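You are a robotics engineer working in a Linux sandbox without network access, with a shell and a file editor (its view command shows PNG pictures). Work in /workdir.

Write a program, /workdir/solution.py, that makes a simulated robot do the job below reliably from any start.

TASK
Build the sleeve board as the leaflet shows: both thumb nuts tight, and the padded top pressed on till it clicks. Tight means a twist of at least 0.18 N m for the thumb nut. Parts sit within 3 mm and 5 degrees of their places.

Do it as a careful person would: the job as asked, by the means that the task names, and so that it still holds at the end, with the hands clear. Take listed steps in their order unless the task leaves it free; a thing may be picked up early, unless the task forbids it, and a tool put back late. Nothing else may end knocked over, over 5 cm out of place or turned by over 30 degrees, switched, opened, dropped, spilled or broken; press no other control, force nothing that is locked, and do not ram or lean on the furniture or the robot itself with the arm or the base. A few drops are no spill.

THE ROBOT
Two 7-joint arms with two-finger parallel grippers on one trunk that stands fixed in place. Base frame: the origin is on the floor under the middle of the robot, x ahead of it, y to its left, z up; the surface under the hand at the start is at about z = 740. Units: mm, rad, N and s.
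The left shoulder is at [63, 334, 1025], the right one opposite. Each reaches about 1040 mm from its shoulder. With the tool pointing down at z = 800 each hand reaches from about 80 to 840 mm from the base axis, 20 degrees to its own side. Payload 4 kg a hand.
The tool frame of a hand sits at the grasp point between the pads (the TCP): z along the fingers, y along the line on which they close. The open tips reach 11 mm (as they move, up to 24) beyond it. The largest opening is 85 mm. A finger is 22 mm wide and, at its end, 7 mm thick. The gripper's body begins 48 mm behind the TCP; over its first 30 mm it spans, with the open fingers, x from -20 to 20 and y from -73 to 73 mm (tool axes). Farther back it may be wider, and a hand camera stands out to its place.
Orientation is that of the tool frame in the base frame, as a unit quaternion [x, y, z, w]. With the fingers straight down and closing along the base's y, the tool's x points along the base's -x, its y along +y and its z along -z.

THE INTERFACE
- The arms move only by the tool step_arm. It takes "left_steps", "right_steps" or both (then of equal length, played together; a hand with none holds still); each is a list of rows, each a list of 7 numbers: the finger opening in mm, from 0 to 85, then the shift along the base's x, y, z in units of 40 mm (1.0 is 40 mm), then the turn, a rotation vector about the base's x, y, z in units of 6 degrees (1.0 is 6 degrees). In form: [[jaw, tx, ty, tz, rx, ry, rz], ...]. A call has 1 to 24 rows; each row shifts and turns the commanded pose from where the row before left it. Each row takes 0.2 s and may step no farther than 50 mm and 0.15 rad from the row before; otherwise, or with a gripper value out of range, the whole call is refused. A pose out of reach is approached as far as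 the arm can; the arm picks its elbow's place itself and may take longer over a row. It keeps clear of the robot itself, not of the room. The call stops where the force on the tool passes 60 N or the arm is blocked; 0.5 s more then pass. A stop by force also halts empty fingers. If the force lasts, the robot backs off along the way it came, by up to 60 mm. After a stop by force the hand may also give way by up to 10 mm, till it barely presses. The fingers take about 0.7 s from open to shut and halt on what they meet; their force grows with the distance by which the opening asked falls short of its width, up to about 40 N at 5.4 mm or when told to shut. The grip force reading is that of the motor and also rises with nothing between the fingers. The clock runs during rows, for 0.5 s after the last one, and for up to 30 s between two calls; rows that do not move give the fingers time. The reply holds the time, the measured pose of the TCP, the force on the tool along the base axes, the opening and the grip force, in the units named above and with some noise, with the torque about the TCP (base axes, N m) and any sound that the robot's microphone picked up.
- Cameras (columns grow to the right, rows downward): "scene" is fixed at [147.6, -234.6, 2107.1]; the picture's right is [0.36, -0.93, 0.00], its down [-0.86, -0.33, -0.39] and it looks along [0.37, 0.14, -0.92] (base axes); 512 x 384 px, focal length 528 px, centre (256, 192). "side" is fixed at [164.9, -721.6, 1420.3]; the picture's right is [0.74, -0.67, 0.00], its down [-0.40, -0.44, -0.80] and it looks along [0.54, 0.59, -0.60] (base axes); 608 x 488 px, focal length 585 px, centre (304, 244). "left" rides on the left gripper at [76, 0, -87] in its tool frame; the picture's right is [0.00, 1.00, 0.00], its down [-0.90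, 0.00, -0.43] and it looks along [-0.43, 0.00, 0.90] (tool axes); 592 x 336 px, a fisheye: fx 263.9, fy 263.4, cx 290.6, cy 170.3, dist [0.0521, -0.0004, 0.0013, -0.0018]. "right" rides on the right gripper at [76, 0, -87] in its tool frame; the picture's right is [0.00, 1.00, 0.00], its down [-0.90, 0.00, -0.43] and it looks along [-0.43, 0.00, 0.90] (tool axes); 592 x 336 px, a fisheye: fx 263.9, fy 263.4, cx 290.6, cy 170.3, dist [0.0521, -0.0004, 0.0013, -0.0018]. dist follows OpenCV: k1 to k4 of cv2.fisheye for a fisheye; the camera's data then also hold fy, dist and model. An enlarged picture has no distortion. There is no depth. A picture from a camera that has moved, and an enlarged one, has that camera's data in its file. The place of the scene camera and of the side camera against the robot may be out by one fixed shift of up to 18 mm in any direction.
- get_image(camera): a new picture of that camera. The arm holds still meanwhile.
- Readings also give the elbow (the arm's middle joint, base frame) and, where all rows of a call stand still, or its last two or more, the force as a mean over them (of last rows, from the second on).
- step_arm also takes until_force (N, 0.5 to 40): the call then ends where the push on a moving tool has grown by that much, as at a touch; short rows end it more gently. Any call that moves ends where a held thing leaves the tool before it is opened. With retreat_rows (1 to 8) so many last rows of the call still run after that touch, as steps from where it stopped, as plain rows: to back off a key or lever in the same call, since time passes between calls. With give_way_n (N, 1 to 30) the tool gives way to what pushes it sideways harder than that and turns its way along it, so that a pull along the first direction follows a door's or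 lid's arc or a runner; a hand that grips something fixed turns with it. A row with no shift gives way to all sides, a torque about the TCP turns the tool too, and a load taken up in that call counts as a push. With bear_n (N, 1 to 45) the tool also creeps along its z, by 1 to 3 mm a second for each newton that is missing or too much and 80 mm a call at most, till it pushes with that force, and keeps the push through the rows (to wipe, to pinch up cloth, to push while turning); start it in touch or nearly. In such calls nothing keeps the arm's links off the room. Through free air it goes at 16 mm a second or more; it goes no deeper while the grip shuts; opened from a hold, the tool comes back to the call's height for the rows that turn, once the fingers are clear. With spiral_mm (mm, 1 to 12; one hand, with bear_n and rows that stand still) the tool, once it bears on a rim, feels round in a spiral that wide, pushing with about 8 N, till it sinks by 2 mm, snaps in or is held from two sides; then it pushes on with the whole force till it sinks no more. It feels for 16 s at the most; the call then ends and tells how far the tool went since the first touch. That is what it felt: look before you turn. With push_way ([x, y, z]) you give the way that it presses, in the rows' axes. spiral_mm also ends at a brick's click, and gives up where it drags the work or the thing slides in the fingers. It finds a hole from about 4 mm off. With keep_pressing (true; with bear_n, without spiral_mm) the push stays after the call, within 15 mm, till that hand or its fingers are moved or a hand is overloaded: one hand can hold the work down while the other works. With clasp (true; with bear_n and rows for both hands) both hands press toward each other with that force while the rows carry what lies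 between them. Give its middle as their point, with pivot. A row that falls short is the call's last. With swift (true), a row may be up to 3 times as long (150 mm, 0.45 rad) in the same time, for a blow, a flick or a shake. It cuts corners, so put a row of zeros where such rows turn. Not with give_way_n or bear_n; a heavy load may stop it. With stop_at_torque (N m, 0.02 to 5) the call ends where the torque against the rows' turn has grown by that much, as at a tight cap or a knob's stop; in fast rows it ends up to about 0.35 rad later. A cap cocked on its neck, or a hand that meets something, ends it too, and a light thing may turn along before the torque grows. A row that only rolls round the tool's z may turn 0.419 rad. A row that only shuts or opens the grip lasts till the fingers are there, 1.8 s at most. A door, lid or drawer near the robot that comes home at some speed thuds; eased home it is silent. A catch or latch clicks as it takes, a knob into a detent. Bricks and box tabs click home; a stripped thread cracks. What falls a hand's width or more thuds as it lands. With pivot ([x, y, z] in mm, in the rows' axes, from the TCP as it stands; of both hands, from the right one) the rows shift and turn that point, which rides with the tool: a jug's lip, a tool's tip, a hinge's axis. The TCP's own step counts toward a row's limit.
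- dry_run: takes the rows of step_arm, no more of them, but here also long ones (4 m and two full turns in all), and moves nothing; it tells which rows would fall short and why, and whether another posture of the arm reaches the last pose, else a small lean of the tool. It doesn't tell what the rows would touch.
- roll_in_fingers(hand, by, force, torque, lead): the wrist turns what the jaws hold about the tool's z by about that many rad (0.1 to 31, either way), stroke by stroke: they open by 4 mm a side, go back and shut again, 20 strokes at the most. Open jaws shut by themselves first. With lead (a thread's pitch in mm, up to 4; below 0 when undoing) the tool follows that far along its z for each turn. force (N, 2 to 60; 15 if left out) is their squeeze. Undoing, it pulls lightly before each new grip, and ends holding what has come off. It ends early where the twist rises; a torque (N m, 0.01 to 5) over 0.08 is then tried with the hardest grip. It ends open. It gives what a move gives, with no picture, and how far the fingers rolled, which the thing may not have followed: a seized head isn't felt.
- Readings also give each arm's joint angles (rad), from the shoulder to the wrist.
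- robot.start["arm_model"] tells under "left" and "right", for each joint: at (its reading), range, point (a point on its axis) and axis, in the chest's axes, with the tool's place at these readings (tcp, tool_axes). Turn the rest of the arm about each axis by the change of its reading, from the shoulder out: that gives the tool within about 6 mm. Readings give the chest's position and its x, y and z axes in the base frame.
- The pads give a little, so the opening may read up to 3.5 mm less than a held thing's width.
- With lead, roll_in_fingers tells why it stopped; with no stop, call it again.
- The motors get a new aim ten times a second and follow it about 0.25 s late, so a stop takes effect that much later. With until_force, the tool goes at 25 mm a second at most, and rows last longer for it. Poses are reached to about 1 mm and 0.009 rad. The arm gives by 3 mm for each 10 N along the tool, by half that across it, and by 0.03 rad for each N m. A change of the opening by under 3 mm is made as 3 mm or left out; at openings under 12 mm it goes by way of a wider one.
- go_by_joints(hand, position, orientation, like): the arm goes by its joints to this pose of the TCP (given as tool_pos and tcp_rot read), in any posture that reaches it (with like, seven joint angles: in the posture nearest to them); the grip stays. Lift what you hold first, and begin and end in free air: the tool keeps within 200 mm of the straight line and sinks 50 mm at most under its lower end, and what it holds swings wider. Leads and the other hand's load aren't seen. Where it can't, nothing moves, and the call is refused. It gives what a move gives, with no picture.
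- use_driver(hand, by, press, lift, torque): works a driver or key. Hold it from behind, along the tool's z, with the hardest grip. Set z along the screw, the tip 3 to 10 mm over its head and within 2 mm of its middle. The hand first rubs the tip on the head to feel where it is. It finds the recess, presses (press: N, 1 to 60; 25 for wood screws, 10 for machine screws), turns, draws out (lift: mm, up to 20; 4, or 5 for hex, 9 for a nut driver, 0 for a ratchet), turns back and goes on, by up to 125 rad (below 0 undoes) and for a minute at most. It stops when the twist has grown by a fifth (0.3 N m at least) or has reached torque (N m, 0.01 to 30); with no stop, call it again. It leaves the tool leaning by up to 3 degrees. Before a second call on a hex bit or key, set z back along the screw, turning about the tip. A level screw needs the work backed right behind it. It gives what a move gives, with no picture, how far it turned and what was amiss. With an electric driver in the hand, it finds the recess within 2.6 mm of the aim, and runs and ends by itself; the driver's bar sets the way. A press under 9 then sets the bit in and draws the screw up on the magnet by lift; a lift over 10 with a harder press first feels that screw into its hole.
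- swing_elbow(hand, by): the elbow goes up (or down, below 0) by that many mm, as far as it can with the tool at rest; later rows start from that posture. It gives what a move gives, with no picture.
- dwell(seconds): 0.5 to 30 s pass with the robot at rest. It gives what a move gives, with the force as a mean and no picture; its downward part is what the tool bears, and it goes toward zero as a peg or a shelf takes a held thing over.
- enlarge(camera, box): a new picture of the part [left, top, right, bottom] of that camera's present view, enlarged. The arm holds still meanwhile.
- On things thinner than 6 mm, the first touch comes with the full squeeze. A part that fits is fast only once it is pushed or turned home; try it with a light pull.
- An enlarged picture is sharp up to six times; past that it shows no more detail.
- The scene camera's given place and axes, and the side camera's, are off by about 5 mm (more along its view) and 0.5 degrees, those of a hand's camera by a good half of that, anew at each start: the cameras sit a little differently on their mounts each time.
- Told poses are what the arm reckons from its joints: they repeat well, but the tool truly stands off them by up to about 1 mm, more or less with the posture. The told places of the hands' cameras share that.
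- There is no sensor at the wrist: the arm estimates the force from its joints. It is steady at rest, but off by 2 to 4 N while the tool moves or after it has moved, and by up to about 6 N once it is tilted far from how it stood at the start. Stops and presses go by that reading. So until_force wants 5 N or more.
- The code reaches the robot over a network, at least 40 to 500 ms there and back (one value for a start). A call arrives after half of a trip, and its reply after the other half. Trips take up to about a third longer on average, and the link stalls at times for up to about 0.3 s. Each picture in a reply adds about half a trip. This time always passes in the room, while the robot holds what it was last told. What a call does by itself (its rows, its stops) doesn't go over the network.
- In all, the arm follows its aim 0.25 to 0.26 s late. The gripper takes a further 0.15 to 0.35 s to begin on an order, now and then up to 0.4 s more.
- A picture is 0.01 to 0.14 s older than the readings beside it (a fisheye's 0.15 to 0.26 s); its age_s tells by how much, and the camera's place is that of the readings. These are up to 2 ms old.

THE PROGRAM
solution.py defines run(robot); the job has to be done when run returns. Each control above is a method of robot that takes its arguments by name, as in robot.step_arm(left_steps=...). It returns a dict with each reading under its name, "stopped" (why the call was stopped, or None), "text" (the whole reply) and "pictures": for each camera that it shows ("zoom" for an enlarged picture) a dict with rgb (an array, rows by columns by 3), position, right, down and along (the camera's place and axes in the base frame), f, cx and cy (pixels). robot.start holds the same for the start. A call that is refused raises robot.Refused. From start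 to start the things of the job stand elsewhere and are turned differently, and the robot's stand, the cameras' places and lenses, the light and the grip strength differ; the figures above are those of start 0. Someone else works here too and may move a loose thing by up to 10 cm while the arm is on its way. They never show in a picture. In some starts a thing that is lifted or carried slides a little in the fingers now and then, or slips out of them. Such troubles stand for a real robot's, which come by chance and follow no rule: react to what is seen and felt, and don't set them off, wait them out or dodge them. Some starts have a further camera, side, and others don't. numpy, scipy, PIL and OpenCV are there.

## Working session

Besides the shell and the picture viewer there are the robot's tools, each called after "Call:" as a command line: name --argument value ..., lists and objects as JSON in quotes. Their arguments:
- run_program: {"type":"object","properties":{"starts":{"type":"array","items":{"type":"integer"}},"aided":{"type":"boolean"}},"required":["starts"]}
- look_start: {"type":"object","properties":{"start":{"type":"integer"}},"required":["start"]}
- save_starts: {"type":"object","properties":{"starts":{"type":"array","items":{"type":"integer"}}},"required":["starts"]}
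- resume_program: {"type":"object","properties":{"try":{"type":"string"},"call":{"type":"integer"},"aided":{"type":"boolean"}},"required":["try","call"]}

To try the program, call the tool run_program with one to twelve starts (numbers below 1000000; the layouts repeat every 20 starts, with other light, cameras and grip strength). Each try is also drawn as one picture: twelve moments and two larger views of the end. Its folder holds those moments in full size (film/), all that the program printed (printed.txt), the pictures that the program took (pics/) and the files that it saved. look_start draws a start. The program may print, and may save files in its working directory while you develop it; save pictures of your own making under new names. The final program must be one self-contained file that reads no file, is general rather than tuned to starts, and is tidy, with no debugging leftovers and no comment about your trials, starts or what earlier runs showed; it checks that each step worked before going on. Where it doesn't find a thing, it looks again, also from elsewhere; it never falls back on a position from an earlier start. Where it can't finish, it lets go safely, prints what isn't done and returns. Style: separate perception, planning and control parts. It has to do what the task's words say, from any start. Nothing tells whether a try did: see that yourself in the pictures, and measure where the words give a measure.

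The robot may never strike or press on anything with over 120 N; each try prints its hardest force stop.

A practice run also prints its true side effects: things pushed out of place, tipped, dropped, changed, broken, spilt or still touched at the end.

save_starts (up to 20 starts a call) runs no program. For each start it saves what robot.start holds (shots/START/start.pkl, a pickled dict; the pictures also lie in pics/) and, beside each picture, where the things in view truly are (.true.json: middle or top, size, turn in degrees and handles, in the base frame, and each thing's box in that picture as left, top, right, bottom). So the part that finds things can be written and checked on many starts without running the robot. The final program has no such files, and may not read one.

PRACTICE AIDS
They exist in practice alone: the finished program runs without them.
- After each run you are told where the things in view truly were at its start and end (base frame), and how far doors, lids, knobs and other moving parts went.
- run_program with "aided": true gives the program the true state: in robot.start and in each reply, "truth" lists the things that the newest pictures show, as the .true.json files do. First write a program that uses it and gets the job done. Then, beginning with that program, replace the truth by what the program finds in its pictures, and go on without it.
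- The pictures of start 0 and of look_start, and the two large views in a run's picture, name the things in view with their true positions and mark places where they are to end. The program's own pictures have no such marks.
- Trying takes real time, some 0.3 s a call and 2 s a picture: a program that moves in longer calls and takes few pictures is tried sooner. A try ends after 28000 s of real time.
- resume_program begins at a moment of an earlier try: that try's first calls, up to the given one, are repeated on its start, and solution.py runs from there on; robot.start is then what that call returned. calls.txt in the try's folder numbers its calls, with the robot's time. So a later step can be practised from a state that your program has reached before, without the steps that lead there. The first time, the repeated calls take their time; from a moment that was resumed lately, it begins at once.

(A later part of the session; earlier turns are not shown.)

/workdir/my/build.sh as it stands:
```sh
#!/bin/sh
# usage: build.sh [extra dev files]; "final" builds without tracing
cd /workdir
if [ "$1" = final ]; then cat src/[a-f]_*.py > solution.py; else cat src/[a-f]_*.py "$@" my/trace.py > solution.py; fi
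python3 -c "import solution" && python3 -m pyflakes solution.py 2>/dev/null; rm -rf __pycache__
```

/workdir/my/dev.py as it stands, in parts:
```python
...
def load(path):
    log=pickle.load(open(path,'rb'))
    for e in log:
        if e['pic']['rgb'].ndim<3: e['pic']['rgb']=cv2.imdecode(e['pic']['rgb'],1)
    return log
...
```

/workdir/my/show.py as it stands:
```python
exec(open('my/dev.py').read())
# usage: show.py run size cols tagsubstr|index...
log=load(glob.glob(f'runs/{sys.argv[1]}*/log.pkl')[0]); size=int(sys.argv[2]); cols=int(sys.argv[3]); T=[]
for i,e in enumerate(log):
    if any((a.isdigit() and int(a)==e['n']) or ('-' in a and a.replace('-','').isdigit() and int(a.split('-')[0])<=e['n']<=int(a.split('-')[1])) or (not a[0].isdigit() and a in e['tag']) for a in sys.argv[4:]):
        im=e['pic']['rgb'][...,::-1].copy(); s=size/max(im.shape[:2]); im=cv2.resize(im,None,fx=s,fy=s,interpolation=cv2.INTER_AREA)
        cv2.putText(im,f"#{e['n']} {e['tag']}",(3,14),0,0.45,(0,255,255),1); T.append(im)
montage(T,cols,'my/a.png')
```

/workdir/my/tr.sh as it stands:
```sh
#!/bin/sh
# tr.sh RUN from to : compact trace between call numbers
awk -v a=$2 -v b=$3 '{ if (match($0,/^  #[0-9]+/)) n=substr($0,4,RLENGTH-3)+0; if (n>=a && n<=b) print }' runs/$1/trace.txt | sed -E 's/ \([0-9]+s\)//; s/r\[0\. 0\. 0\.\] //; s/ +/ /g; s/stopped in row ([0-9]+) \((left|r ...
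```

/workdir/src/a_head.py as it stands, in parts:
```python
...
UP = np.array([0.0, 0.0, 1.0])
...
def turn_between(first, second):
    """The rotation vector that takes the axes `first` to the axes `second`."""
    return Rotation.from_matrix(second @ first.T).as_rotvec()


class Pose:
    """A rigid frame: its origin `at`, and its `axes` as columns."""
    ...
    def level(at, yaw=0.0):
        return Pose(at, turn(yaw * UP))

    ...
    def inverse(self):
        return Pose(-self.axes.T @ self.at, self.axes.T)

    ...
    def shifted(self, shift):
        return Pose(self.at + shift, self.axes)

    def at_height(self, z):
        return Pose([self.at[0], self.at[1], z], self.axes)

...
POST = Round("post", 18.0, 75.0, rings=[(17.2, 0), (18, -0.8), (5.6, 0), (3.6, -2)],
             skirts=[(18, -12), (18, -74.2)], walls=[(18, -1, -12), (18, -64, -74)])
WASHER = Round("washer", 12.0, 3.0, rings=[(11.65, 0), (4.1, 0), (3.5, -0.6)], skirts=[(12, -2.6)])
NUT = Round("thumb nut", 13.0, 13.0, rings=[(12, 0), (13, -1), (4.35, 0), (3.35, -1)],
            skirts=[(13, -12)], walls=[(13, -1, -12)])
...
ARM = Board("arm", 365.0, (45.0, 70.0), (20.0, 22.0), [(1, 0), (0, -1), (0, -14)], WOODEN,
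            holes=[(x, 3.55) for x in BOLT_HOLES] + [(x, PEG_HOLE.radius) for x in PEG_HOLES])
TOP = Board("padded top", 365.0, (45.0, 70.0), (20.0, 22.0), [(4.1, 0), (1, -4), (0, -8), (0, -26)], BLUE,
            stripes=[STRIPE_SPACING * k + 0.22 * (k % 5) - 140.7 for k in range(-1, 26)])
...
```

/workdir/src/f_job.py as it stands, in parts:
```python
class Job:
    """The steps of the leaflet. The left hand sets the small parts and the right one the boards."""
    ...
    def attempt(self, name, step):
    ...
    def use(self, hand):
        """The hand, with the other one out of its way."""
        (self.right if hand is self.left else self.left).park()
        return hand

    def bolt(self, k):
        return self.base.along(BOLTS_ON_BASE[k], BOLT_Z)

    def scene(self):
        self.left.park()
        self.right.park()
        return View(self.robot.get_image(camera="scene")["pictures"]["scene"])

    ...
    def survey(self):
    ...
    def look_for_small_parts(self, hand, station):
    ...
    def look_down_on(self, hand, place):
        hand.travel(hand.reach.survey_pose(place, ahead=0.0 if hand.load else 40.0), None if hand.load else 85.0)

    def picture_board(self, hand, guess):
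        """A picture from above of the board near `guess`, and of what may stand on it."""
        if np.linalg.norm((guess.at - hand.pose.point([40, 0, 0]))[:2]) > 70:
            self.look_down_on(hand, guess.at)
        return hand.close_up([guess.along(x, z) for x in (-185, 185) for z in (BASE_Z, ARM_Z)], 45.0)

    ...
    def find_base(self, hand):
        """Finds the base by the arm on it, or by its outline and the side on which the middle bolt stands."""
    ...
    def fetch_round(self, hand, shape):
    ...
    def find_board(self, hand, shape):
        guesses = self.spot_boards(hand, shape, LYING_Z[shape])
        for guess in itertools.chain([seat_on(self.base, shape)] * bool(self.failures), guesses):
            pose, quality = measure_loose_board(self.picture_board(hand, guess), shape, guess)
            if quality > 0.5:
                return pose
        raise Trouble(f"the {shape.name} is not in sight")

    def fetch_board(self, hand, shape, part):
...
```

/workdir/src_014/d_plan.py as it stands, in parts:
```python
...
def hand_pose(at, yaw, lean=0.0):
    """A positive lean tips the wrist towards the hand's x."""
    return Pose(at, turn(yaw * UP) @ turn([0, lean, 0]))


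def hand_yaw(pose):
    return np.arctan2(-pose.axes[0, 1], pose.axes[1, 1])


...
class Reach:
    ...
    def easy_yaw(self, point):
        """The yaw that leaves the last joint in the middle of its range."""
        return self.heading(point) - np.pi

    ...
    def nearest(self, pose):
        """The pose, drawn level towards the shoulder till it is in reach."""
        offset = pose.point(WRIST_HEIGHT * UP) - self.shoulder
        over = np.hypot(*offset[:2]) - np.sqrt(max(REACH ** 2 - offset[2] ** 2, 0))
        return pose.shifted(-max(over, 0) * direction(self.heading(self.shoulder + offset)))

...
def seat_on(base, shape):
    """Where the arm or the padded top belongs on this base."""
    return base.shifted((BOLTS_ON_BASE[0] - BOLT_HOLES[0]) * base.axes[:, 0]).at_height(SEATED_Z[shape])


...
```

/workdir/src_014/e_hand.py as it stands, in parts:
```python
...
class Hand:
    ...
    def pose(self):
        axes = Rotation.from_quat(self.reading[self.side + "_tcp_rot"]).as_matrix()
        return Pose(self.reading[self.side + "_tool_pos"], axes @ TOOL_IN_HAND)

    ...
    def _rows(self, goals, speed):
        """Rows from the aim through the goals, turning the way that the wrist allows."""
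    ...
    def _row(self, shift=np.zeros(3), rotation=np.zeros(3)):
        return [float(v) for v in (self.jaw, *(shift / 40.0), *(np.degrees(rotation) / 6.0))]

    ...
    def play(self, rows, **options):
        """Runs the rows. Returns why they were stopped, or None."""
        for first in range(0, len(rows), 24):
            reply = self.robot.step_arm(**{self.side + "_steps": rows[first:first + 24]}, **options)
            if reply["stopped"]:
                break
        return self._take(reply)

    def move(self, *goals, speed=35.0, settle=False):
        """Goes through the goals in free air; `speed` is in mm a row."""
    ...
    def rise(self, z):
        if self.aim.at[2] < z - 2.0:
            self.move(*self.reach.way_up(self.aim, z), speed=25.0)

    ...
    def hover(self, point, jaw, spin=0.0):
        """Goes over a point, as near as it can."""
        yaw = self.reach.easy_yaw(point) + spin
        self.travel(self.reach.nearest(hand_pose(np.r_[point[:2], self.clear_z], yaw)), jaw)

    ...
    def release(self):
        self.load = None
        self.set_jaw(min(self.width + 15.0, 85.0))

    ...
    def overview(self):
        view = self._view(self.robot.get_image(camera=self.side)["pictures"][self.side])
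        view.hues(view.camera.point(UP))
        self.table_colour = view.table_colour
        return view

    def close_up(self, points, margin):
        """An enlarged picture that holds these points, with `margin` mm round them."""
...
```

```bash
cd /workdir; my/tr.sh 014_start1201 86 160 150 | grep -v "^ #[0-9]* [0-9.]* \(scene\|look_down\|find_on\)" | grep -v "pic " | head -70; python3 my/show.py 014_start1201 420 3 102 105 107 109 112 114 151 153 155 157
```

```text
 = measure_upright ['post'] ([775.86 233.15 820.19] 0.88)
 #87 184.3 fetch_round<fit_round l [776.5,232.8,813.6] F[-1.1,-0.5,2.6] w34.8 j-0.11 
 #88 186.8 sight_bolt<fit_round l [752.7,235.9,954.9] F[-0.3,-2.6,-0.6] w34.8 j-0.07 
 #89 190.3 sight_bolt<fit_round l [562.6,-91.3,945.7] F[-0.4,-0.3,-1.2] w2.7 j-0.21 {'heard': 'thud'}  the held thing left the tool
the post on the outer bolt: the post slipped out of the fingers
 = measure_upright ['post'] ([ 583.65 -102.4 837.36] 0.22)
 = spot_board ['base'] ([548. 4. 758.] r[ 0. 0. 114.] 0.91)
 = spot_board ['base'] ([536. 16. 758.] r[ 0. 0. 111.] 0.90)
 = measure_board ['base'] ([532.34 14.35 758.29] r[ 0. 0. 112.22] 0.94)
 = measure_upright ['bolt'] ([529.4 31.33 867. ] 0.03)
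 = measure_upright ['bolt'] ([538.62 0.89 867. ] 0.86)
 = measure_upright ['post'] ([ 585.56 -112.59 831.57] 0.16)
 = measure_upright ['post'] ([ 577.83 -106.64 838.33] 0.12)
 #102 217.5 look_for_small_parts<seek_round l [635.0,342.2,1064.4] F[0.1,-1.9,1.3] w85.3 j-1.30 
 #103 219.2 look_for_small_parts<seek_round l [640.3,390.0,1080.2] F[-0.4,-2.6,-1.3] w85.3 j-1.52 
 = spot_small_parts [] ((washer [655.07 317.75 757.06]) (thumb nut [709.8 320.28 758.96]) (washer [658.86 227.85 757.02]) (thumb nut [713.68 230.29 75
 #105 223.3 look_for_small_parts<seek_round l [580.8,94.3,1080.4] F[-0.4,-0.9,0.6] w85.3 j-1.57 
 = spot_small_parts [] ((post [558.6 -99.08 821.72]) (post [535.57 -5.11 821.11]) (washer [659.12 227.89 757.1 ]) (thumb nut [713.84 230.13 758.93]))
 #107 228.1 fetch_round<fit_round l [560.0,-99.5,911.1] F[-1.2,-1.1,0.2] w51.3 j-0.17 
 = identify [] (post [559.39 -89.83 831.83] 0.24)
 #109 233.3 look_for_small_parts<seek_round l [402.1,370.1,1079.7] F[-0.7,-1.0,-1.5] w85.3 j-1.45 
 = spot_small_parts [] ((washer [296.54 348.1 757.01]))
 #111 238.3 look_for_small_parts<seek_round l [518.2,-103.3,1079.8] F[-1.3,-1.3,-0.8] w85.3 j-1.56 
 = spot_small_parts [] ((post [560.42 -91.45 821.13]))
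 #113 242.6 fetch_round<fit_round l [562.3,-91.5,912.2] F[-0.6,-1.1,0.9] w51.3 j-0.19 
 = identify [] (post [559.19 -88.01 830.56] 0.35)
the post on the outer bolt: no loose post is in sight
 = measure_upright ['post'] ([ 584.62 -102.78 839.37] 0.19)
 = spot_board ['base'] ([548. 4. 758.] r[ 0. 0. 114.] 0.91)
 = spot_board ['base'] ([536. 16. 758.] r[ 0. 0. 111.] 0.90)
 = measure_board ['base'] ([532.51 14.57 758.36] r[ 0. 0. -67.8] 0.94)
 = measure_upright ['bolt'] ([538.71 1.09 867. ] 0.89)
 = measure_upright ['bolt'] ([529.13 31.13 867. ] 0.00)
 = measure_upright ['post'] ([ 586.63 -112.67 831.07] 0.16)
 = measure_upright ['post'] ([ 577.12 -104.16 834.96] 0.13)
 #127 270.4 look_for_small_parts<seek_round l [633.1,342.8,1064.4] F[-1.4,-1.2,0.1] w85.3 j-1.29 
 #128 272.0 look_for_small_parts<seek_round l [638.4,391.0,1080.0] F[1.2,-0.5,-0.2] w85.3 j-1.53 
 = spot_small_parts [] ((washer [655.16 317.59 757.11]) (thumb nut [709.99 319.91 758.88]) (thumb nut [713.94 230.01 758.83]) (washer [658.92 227.5 75
 #130 276.1 look_for_small_parts<seek_round l [579.2,94.9,1079.9] F[-0.1,-0.6,-1.6] w85.3 j-1.57 
 = spot_small_parts [] ((post [558.3 -99.11 821.76]) (post [535.45 -5.15 821.12]) (washer [659.13 228.05 757.1 ]) (thumb nut [713.83 230.24 759.03]))
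 #132 280.9 fetch_round<fit_round l [558.9,-98.7,910.9] F[-0.8,-0.5,1.0] w51.3 j-0.19 
 = identify [] (post [558.86 -89.47 830.86] 0.29)
 #134 286.1 look_for_small_parts<seek_round l [400.1,371.0,1079.9] F[-1.1,-0.6,1.2] w85.3 j-1.45 
 = spot_small_parts [] ((washer [294.9 348.43 756.99]))
 #136 291.0 look_for_small_parts<seek_round l [517.0,-102.8,1079.5] F[0.5,-1.7,-1.2] w85.3 j-1.57 
 = spot_small_parts [] ((post [560.2 -91.25 821.26]))
 #138 295.3 fetch_round<fit_round l [559.6,-90.3,910.9] F[0.2,-2.3,-0.2] w51.3 j-0.20 
 = identify [] (post [559.6 -88.14 830.14] 0.38)
the post on the outer bolt: no loose post is in sight
 = measure_upright ['post'] ([ 584.31 -102.8 838.97] 0.22)
 = spot_board ['base'] ([548. 4. 758.] r[ 0. 0. 114.] 0.91)
 = spot_board ['base'] ([532. 16. 758.] r[ 0. 0. 111.] 0.90)
 = measure_board ['base'] ([532.39 14.45 758.45] r[ 0. 0. 112.2] 0.94)
 = measure_upright ['bolt'] ([529. 30.44 867. ] 0.00)
 = measure_upright ['bolt'] ([538.6 0.9 867. ] 0.89)
 = measure_upright ['post'] ([ 587.05 -112.35 831.63] 0.15)
 = measure_upright ['post'] ([ 588.75 -112.73 837.23] 0.12)
 #152 323.3 look_for_small_parts<seek_round l [633.0,341.7,1064.8] F[-1.1,-0.4,-0.2] w85.3 j-1.31 
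 #153 324.9 look_for_small_parts<seek_round l [639.5,389.9,1080.3] F[0.9,-2.0,1.2] w85.3 j-1.53 
 = spot_small_parts [] ((washer [654.87 317.52 757.1 ]) (thumb nut [709.74 320.02 758.92]) (washer [658.59 227.58 757.05]) (thumb nut [713.63 230.12 7
 #155 329.1 look_for_small_parts<seek_round l [579.5,94.5,1081.4] F[-0.7,0.2,-0.3] w85.3 j-1.58 
 = spot_small_parts [] ((post [558.4 -99.24 821.73]) (post [535.4 -4.97 821.24]) (washer [659.23 228. 757.11]) (thumb nut [713.88 230.25 758.97]))
 #157 334.0 fetch_round<fit_round l [559.0,-100.4,911.7] F[0.8,-0.9,-1.2] w51.3 j-0.19 
 = identify [] (post [558.79 -89.8 830.8 ] 0.24)
 #159 339.2 look_for_small_parts<seek_round l [400.1,368.6,1080.3] F[-1.9,-2.3,0.1] w85.3 j-1.46 
 = spot_small_parts [] ((washer [295.27 346.91 757.03]))
```

```bash
cd /workdir && my/tr.sh 014_start1201 160 182 170 | grep -v "pic "; python3 my/show.py 014_start1201 400 3 106 108 110 112 114 164-170
```

```text
 = spot_small_parts [] ((washer [295.27 346.91 757.03]))
 #161 344.1 look_for_small_parts<seek_round l [516.8,-104.4,1080.3] F[-1.0,-3.0,-0.6] w85.3 j-1.56 
 = spot_small_parts [] ((post [560.43 -91. 821.21]))
 #163 348.5 fetch_round<fit_round l [560.9,-91.2,912.1] F[0.2,-0.2,-2.4] w51.3 j-0.20 
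 = identify [] (post [560.47 -89.86 833.77] 0.79)
 #165 349.9 fetch_round<fit_round l [561.1,-89.8,911.9] F[0.0,-0.9,-2.0] w51.3 j-0.20 
 #166 354.4 fetch_round<fit_round l until=7.0 [560.7,-89.9,827.1] F[-1.5,-1.2,-0.2] w51.3 j-0.25 
 = measure_upright ['post'] ([560.63 -89.85 834.07] 0.67)
 #168 356.5 fetch_round<fit_round l [560.8,-90.0,827.5] F[-1.2,-0.6,-0.1] w34.8 j-0.25 
 #169 358.6 sight_bolt<fit_round l [560.4,-89.7,956.5] F[-0.4,0.7,-1.5] w34.8 j-0.16 
 #170 360.1 sight_bolt<fit_round l [562.6,-90.0,946.0] F[0.0,-0.4,-0.8] w34.8 j-0.18 
 = measure_held ['post'] ([0.94 0.61 6.23] r[ 0.03 0.23 -0. ] 0.89)
 = measure_upright ['bolt'] ([ 581.97 -105.47 867. ] 0.87)
 #172 361.8 lower<fit_round l [584.3,-106.4,945.2] F[-0.9,-0.6,0.1] w34.8 j-0.11 
 #173 363.1 lower<fit_round l [583.0,-105.9,941.6] F[-0.9,-0.4,-1.7] w34.8 j-0.10 
 #174 364.4 lower<fit_round l [584.3,-106.0,938.4] F[-1.1,0.1,-1.6] w34.8 j-0.10 
 #175 366.2 lower<fit_round l until=7.0 [583.6,-105.9,931.9] F[-0.2,-1.7,-1.7] w34.8 j-0.11  TOUCH
 #176 370.3 lower<fit_round l until=14.0 [584.3,-106.6,927.8] F[-0.8,-2.2,-1.0] w34.8 j-0.11 
 #177 375.8 lower<fit_round l until=7.0 [584.2,-106.4,857.3] F[-0.5,0.2,0.5] w34.8 j-0.15 
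 #178 378.6 lower<fit_round l until=7.0 [583.9,-106.6,827.7] F[-0.8,-1.7,3.3] w34.8 j-0.16 
 = measure_held ['post'] ([0.38 0.23 6.77] r[-0.03 0.1 -0. ] 0.76)
 = has_entered ['post'] True
 #180 380.8 fit_round l [584.0,-106.4,827.6] F[0.8,-3.0,0.0] w50.0 j-0.16 
 #181 382.4 find_on_bolt<fit_round l [583.8,-106.8,910.5] F[1.1,-0.5,-0.3] w50.0 j-0.12 
 #182 383.7 find_on_bolt<fit_round l [583.8,-106.8,910.4] F[-0.6,-0.7,0.0] w50.0 j-0.13 
```

View /workdir/my/a.png

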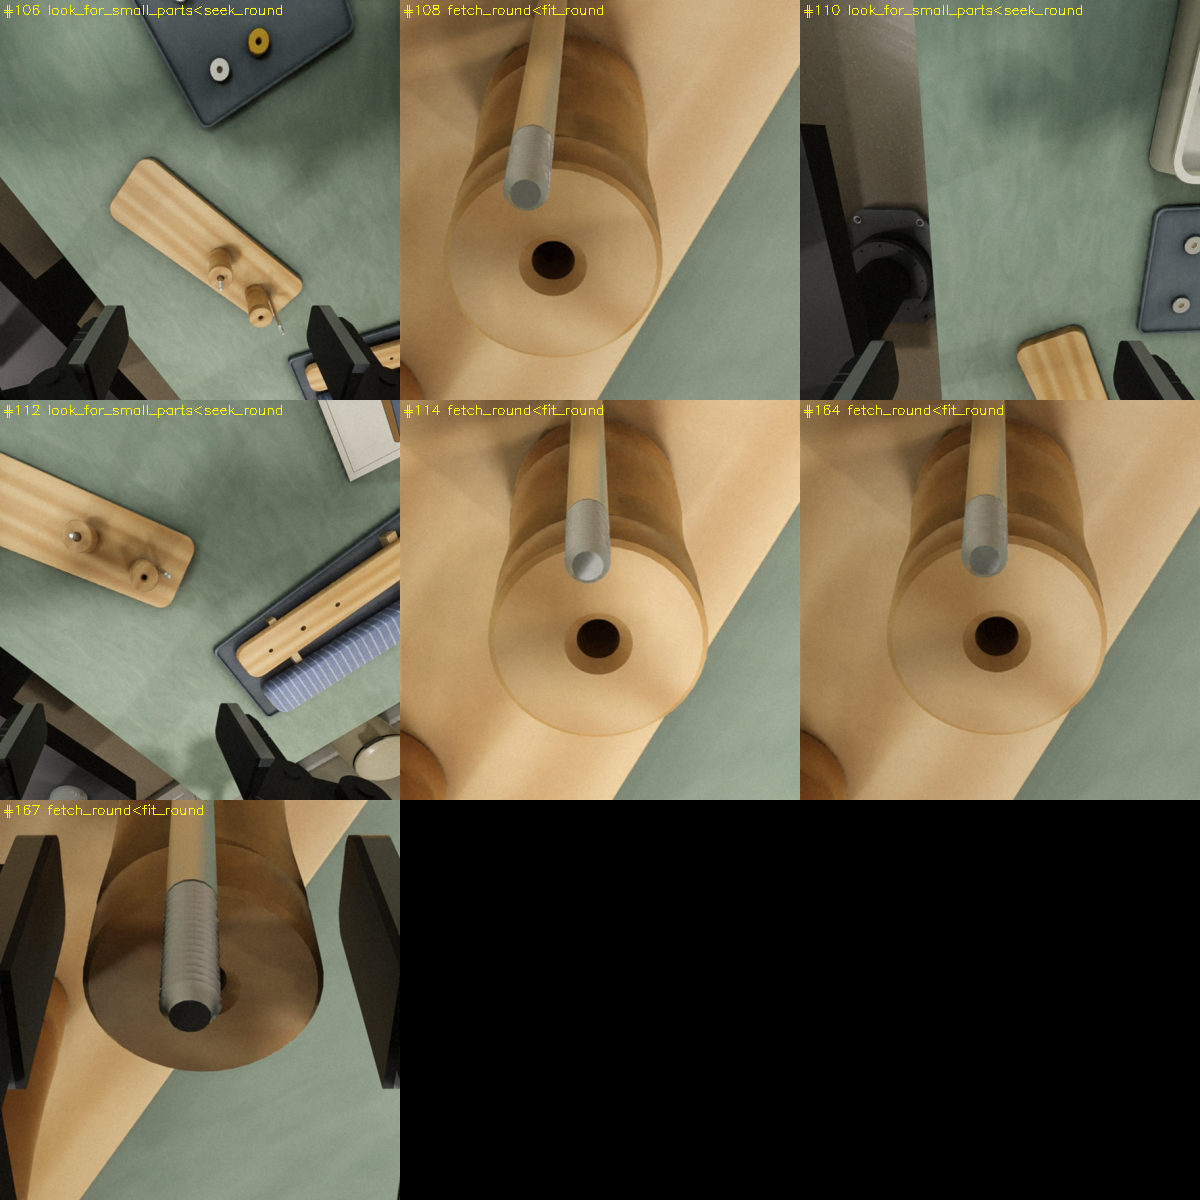

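```bash
cd /workdir; for r in runs/01[234]*; do grep -B1 "slipped out" $r/trace.txt | grep -v '^--' | paste - - | sed -E "s/^ +/${r#runs/} /; s/ \([0-9]+s\)//; s/F\[[^]]*\] Tz[-0-9.]+//; s/ slipped out of the fingers//; s/the held thing left the tool//; s/ +/ /g" | cut -c1-190; done; cat shots/0/pics/*left*.true.json | python3 -c "import json,sys; d=json.load(sys.stdin); print({k:v for k,v in d.items() if k!='things'}); [print(t) for t in d['things']]"; my/tr.sh 014_start1214 255 296 | grep -v "pic "
```

```text
012_start1002 #160 315.4 sight_bolt<fit_round step l [610.8, 483.5, 871.8] w0.0 j0.10 stopped in row 5 (left hand): 	the nut on the middle bolt: the thumb nut
012_start1002 #181 360.2 sight_bolt<fit_round step l [559.8, 159.7, 914.3] w0.0 j-0.07 {'heard': 'thud'} stopped in row 9 (left hand): 	the nut on the middle bolt: the thumb nut
012_start1005 #66 139.8 sight_bolt<fit_round step l [713.0, 260.8, 953.9] w0.0 j-0.25 	the post on the outer bolt: the post
012_start1005 #218 446.9 sight_bolt<fit_round step l [651.0, 264.3, 867.6] w0.0 j-0.46 stopped in row 5 (left hand): 	the nut on the middle bolt: the thumb nut
013_start1103 #270 965.6 fetch_board<fit_board step r [731.0, -391.0, 863.9] w7.0 j-0.04 stopped in row 5 (right hand): 	the padded top: the padded top
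013_start1104 #176 349.0 sight_bolt<fit_round step l [662.2, 307.4, 910.0] w0.0 j-0.00 {'heard': 'thud'} stopped in row 7 (left hand): 	the nut on the middle bolt: the thumb nut
013_start1107 #240 927.8 fetch_board<fit_board step r [790.4, -282.7, 844.1] w0.0 j0.19 stopped in row 5 (right hand): 	the padded top: the padded top
013_start1110 #45 98.2 sight_bolt<fit_round step l [705.1, 361.4, 938.1] w0.0 j0.02 stopped in row 6 (left hand): 	the post on the middle bolt: the post
013_start1114 #64 136.2 sight_bolt<fit_round step l [686.1, 292.6, 920.9] w0.0 j0.02 stopped in row 6 (left hand): 	the post on the outer bolt: the post
014_start1201 #65 137.7 sight_bolt<fit_round step l [773.3, 233.6, 875.9] w0.0 j-0.10 stopped in row 5 (left hand): 	the post on the outer bolt: the post
014_start1201 #89 190.3 sight_bolt<fit_round step l [562.6, -91.3, 945.7] w2.7 j-0.21 {'heard': 'thud'} stopped in row 14 (left hand): 	the post on the outer bolt: the post
014_start1201 #334 886.5 sight_bolt<fit_round step l [709.6, 320.7, 886.3] w0.0 j0.02 stopped in row 6 (left hand): 	the nut on the outer bolt: the thumb nut
014_start1219 #209 661.9 sight_bolt<fit_round step l [601.8, 241.9, 860.1] w0.0 j0.02 stopped in row 5 (left hand): 	the nut on the outer bolt: the thumb nut
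{'time_s': 0.0}
{'name': 'sleeve board base', 'centre': [578.0, -11.0, 803.0], 'size': [340.0, 110.0, 127.0], 'yaw': 166.0, 'tilt': 0, 'foot_top_z': [740.0, 867.0], 'box': [27, 55, 135, 260]}
{'name': 'sleeve board arm', 'centre': [701.0, -332.0, 767.0], 'size': [365.0, 69.0, 14.0], 'yaw': 179.0, 'tilt': 0, 'foot_top_z': [760.0, 774.0], 'box': [-26, 146, 47, 284]}
{'name': 'wooden post', 'centre': [697.0, 288.0, 783.0], 'size': [36.0, 36.0, 75.0], 'yaw': -87.0, 'tilt': 0, 'foot_top_z': [746.0, 821.0], 'box': [258, 232, 286, 283]}
{'name': 'washer', 'centre': [580.0, 282.0, 755.0], 'size': [24.0, 24.0, 3.0], 'yaw': -87.0, 'tilt': 0, 'foot_top_z': [754.0, 757.0], 'box': [259, 170, 276, 187]}
{'name': 'wooden post', 'centre': [701.0, 198.0, 783.0], 'size': [36.0, 36.0, 75.0], 'yaw': -87.0, 'tilt': 0, 'foot_top_z': [746.0, 821.0], 'box': [196, 232, 233, 284]}
{'name': 'washer', 'centre': [584.0, 192.0, 755.0], 'size': [24.0, 24.0, 3.0], 'yaw': -87.0, 'tilt': 0, 'foot_top_z': [754.0, 757.0], 'box': [196, 174, 213, 189]}
{'name': 'thumb nut', 'centre': [635.0, 285.0, 752.0], 'size': [26.0, 26.0, 13.0], 'yaw': -87.0, 'tilt': 0, 'foot_top_z': [746.0, 759.0], 'box': [261, 202, 280, 220]}
{'name': 'thumb nut', 'centre': [639.0, 195.0, 752.0], 'size': [26.0, 26.0, 13.0], 'yaw': -87.0, 'tilt': 0, 'foot_top_z': [746.0, 759.0], 'box': [203, 203, 221, 223]}
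{'name': 'padded top', 'centre': [700.0, -426.0, 768.0], 'size': [365.0, 69.0, 36.0], 'yaw': 179.0, 'tilt': 0, 'foot_top_z': [750.0, 786.0], 'box': [-28, 151, 30, 281]}
{'name': 'sleeve board parts tray', 'centre': [637.0, 240.0, 747.0], 'size': [190.0, 220.0, 14.0], 'yaw': -87.0, 'tilt': 0, 'foot_top_z': [740.0, 754.0], 'box': [167, 136, 307, 266]}
{'name': 'small orange t-shirt', 'centre': [619.0, 546.0, 775.0], 'corners': [[527.0, 520.0, 757.0], [668.0, 428.0, 750.0], [682.0, 597.0, 799.0], [545.0, 641.0, 751.0]], 'top_z': 842.0, 'own_corners': [[536.0, 533.0, 747.0], [604.0, 549.0, 745.0], [661.0, 440.0, 745.0], [563.0, 621.0, 745.0]], 'lies_open': 0.2, 'neck': [695.0, 517.0, 749.0], 'box': [367, 149, 497, 268]}
{'name': 'ironing tub', 'centre': [703.0, 532.0, 780.0], 'size': [250.0, 385.0, 80.0], 'yaw': -91.0, 'tilt': 0, 'foot_top_z': [740.0, 820.0], 'box': [332, 126, 539, 343]}
{'name': 'sleeve board tray', 'centre': [698.0, -379.0, 750.0], 'size': [200.0, 410.0, 20.0], 'yaw': -91.0, 'tilt': 0, 'foot_top_z': [740.0, 760.0], 'box': [-27, 129, 54, 284]}
{'name': 'sleeve board leaflet', 'centre': [886.0, -50.0, 873.0], 'size': [420.0, 193.0, 265.0], 'yaw': -88.0, 'tilt': 0, 'foot_top_z': [740.0, 1005.0], 'box': [-14, 234, 241, 445]}
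{'name': 'small orange t-shirt', 'centre': [791.0, 528.0, 775.0], 'corners': [[729.0, 475.0, 750.0], [867.0, 423.0, 746.0], [881.0, 581.0, 751.0], [716.0, 611.0, 754.0]], 'top_z': 848.0, 'own_corners': [[761.0, 520.0, 746.0], [787.0, 510.0, 745.0], [853.0, 442.0, 745.0], [780.0, 628.0, 746.0]], 'lies_open': 0.2, 'neck': [834.0, 556.0, 746.0], 'box': [349, 247, 457, 320]}
 = spot_board ['base'] ([636. 0. 758.] r[ 0. 0. 129.] 0.79)
 = measure_mounted_arm [] ([636.06 -2.66 849.82] r[ 0. 0. 128.55] 0.45)
 #257 906.4 look_down_on<spot_boards r [621.4,-32.6,1049.9] F[3.0,1.1,-1.1] w85.1 j-1.38 
 = spot_board ['base'] ([632. 4. 758.] r[ 0. 0. 129.] 0.79)
 = measure_mounted_arm [] ([636.06 -2.91 849.92] r[ 0. 0. 128.54] 0.50)
 #260 912.5 look_down_on<spot_boards r [599.6,-368.8,1050.2] F[2.1,0.8,-0.8] w85.1 j-1.20 
 = spot_board ['base'] ([632. -12. 758.] r[ 0. 0. 129.] 0.50)
 #262 916.2 look_down_on<picture_board r [643.1,-49.6,1049.7] F[1.0,0.3,-1.1] w85.1 j-1.42 
 = measure_mounted_arm [] ([636.13 -2.56 849.76] r[ 0. 0. 128.48] 0.50)
 #264 921.3 look_down_on<spot_boards r [492.6,152.0,1050.2] F[3.1,0.7,-2.6] w85.1 j-1.46 
 = spot_board ['base'] ([620. 20. 758.] r[ 0. 0. 129.] 0.35)
 #266 924.5 look_down_on<picture_board r [628.8,-19.5,1049.5] F[2.0,0.3,-1.6] w85.1 j-1.43 
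 = measure_mounted_arm [] ([636.11 -2.49 849.96] r[ 0. 0. 128.53] 0.46)
the padded top: the base is not in sight
 = measure_loose_board ['padded top'] ([635.76 -1.5 875.02] r[ 0. 0. 128.38] 0.12)
 #269 932.7 scene<spot_boards r [349.8,-560.6,1000.5] F[1.4,-0.9,-1.2] w85.1 j0.23 
 = spot_board ['padded top'] ([ 744. -336. 786.] r[ -0. -0. -171.] 0.90)
 #271 937.0 look_down_on<spot_boards r [705.4,-372.8,1049.3] F[2.1,0.8,-1.8] w85.1 j-1.39 
 = spot_board ['padded top'] ([ 744. -356. 786.] r[ -0. -0. -171.] 0.88)
 = measure_loose_board ['padded top'] ([ 749.86 -354.53 786.7 ] r[ -0. -0. -170.98] 0.82)
 #274 942.7 fetch_board<fit_board r [737.9,-356.3,910.7] F[1.3,-1.8,-1.3] w76.4 j0.37 
 = refine ['padded top'] ([ 750.8 -354.39 786.86] r[ -0. -0. -171.06] 0.59)
 #276 943.7 fetch_board<fit_board r [737.2,-356.9,910.4] F[2.3,-1.1,-0.8] w76.4 j0.38 
 #277 949.1 fetch_board<fit_board r until=7.0 [736.7,-356.4,793.0] F[3.2,0.7,-1.4] w76.4 j0.44 
 #278 950.5 fetch_board<fit_board r until=7.0 [736.8,-356.4,775.4] F[1.1,1.8,-1.3] w76.4 j0.44 
 #279 952.1 fetch_board<fit_board r [736.8,-356.5,775.5] F[1.5,1.7,-1.3] w59.6 j0.44 
 #280 954.3 fetch_board<fit_board r [737.1,-357.4,911.7] F[2.6,2.0,-2.4] w59.6 j0.38 
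 #281 956.5 fetch_board<fit_board r [590.3,-356.6,911.4] F[1.9,0.5,-2.7] w59.6 j0.56 
 = measure_held ['padded top'] ([-13.65 -0. 11.59] r[ 0.08 -0.07 -0.24] 1.00)
 #283 960.7 sight_seat<fit_board r [515.5,40.8,920.9] F[2.3,1.2,-2.7] w59.6 j-1.15 
 = measure_upright ['peg hole'] ([589.83 56.88 849. ] 1.00)
 #285 963.3 sight_seat<fit_board r [635.8,-109.4,920.4] F[1.2,1.4,-3.0] w59.6 j-0.89 
 = measure_upright ['peg hole'] ([709.09 -93.6 849. ] 1.00)
 #287 965.8 fit_board r [627.7,8.6,885.2] F[1.9,0.9,-2.8] w59.6 j-1.13 
 = measure_held ['padded top'] ([-14.07 -0. 11.71] r[ 0.16 -0.06 -0.27] 1.00)
 #289 967.6 lower<fit_board r [627.9,8.0,882.0] F[3.2,0.7,-1.8] w59.6 j-1.13 
 #290 968.8 lower<fit_board r [627.0,9.4,879.0] F[2.7,0.3,-2.6] w59.6 j-1.13 
 #291 970.0 lower<fit_board r [627.6,9.6,876.1] F[2.1,-0.2,-2.8] w59.6 j-1.12 
 #292 971.8 lower<fit_board r until=7.0 [626.9,9.1,868.0] F[2.0,-1.5,-1.2] w59.6 j-1.10  TOUCH
 = measure_held ['padded top'] ([-14.11 0. 11.44] r[ 0.13 0.09 -0.34] 1.00)
 = has_entered ['padded top'] False
the padded top: it did not go on
 #294 973.3 sight_seat<fit_board r [627.8,9.2,911.6] F[2.1,0.5,-3.2] w59.6 j-1.14 
 #295 975.3 sight_seat<fit_board r [516.4,41.8,921.2] F[1.1,0.3,-3.2] w59.6 j-1.16 
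 = measure_upright ['peg hole'] ([589.93 56.71 849. ] 1.00)
```

```bash
cd /workdir && cat > my/x_drop.py <<'EOF'

# ---- dev: drop things and picture how they land
def things(robot, cam="scene"):
    r = robot.get_image(camera=cam)
    t = r["truth"]
    return t["things"] if isinstance(t, dict) else t

def drop_on_way(hand, goal, frac, jaw):
    rows = hand._rows([goal], 35.0)
    k = int(frac * len(rows))
    for row in rows[k:]:
        row[0] = jaw
    hand.load = None; hand.jaw = jaw
    hand.play(rows + [hand._row()] * 3)
    hand.aim = hand.pose

def run(robot):
    rng = np.random.default_rng(int(robot.start["left_tool_pos"][0] * 10 + robot.start["pictures"]["scene"]["position"][2] * 10))
    job = Job(robot)
    job.survey()
    job.find_base(job.left)
    hand = job.left
    def small(shape, mode):
        job.fetch_round(hand, shape)
        src = hand.pose
        if mode == "lift":
            drop_on_way(hand, hand.reach.nearest(src.shifted(140 * UP)), rng.uniform(0.0, 0.6), hand.width + 14)
        elif mode == "carry":
            hand.rise(hand.clear_z)
            b = job.bolt(rng.integers(2))
            drop_on_way(hand, hand.reach.nearest(hand_pose(np.r_[b[:2], hand.clear_z], hand.reach.easy_yaw(b))), rng.uniform(0.1, 0.85), hand.width + 14)
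        else:
            p = src.at + rng.uniform(0.3, 0.9) * (job.base.at - src.at) + [-rng.uniform(0, 60), 0, 0]
            spin = rng.choice([0, 0.7, -0.7, 1.4, -1.4])
            hand.hover(p, None, spin)
            goal = hand_pose(np.r_[p[:2], hand.aim.at[2] + 20], hand_yaw(hand.aim), np.radians(72))
            print("lean", np.round(p), spin)
            hand.move(goal, settle=True)
            print("  joints", hand.reading["left_joint angles"], hand.reading["left_elbow"], np.degrees(np.linalg.norm(turn_between(hand.pose.axes, goal.axes))))
            robot.get_image(camera="scene")
            if "side" in robot.start["pictures"]: robot.get_image(camera="side")
            hand.release()
            hand.move(hand_pose(hand.aim.at, hand_yaw(hand.aim)))
    for shape, mode in ((POST, "carry"), (POST, "lie"), (NUT, "carry"), (NUT, "lie"), (WASHER, "lift"), (WASHER, rng.choice(["lift", "carry"]))):
        job.attempt(f"{shape.name} {mode}", partial(small, shape, mode))
    job.scene()
    T = [t for t in things(robot) if t["name"] in ("wooden post", "washer", "thumb nut")]
    for t in T:
        print("landed", t["name"], t["centre"], t["yaw"], t["tilt"])
    def look(t):
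        c = np.array(t["centre"], float)
        job.look_for_small_parts(hand, c[:2] + rng.uniform(-90, 90, 2))
        for spin in (0.0, 1.5):
            hand.hover(c + rng.uniform(-5, 5, 3), 60.0, spin)
            hand.close_up(c, 60.0 if "post" in t["name"] else 30.0)
    for t in T:
        if t["centre"][2] > 700:
            job.attempt("look", partial(look, t))
    hand = job.use(job.right)
    def board(shape):
        job.fetch_board(hand, shape, job.find_board(hand, shape))
        seat = seat_on(job.base, shape)
        goal = hand.reach.nearest((seat @ hand.held.inverse()).at_height(hand.clear_z + 5))
        drop_on_way(hand, goal, rng.uniform(0.0, 0.85), 80.0)
        job.scene()
        t = [t for t in things(robot) if shape.name in t["name"]][0]
        print("landed", t["name"], t["centre"], t["yaw"], t["tilt"])
        c = np.array(t["centre"], float)
        job.look_down_on(hand, c)
        hand.overview()
        job.picture_board(hand, Pose.level(c, np.radians(t["yaw"])))
    for shape in (ARM, TOP):
        job.attempt(shape.name, partial(board, shape))
EOF
my/build.sh my/x_drop.py
```

```text
(no output)
```

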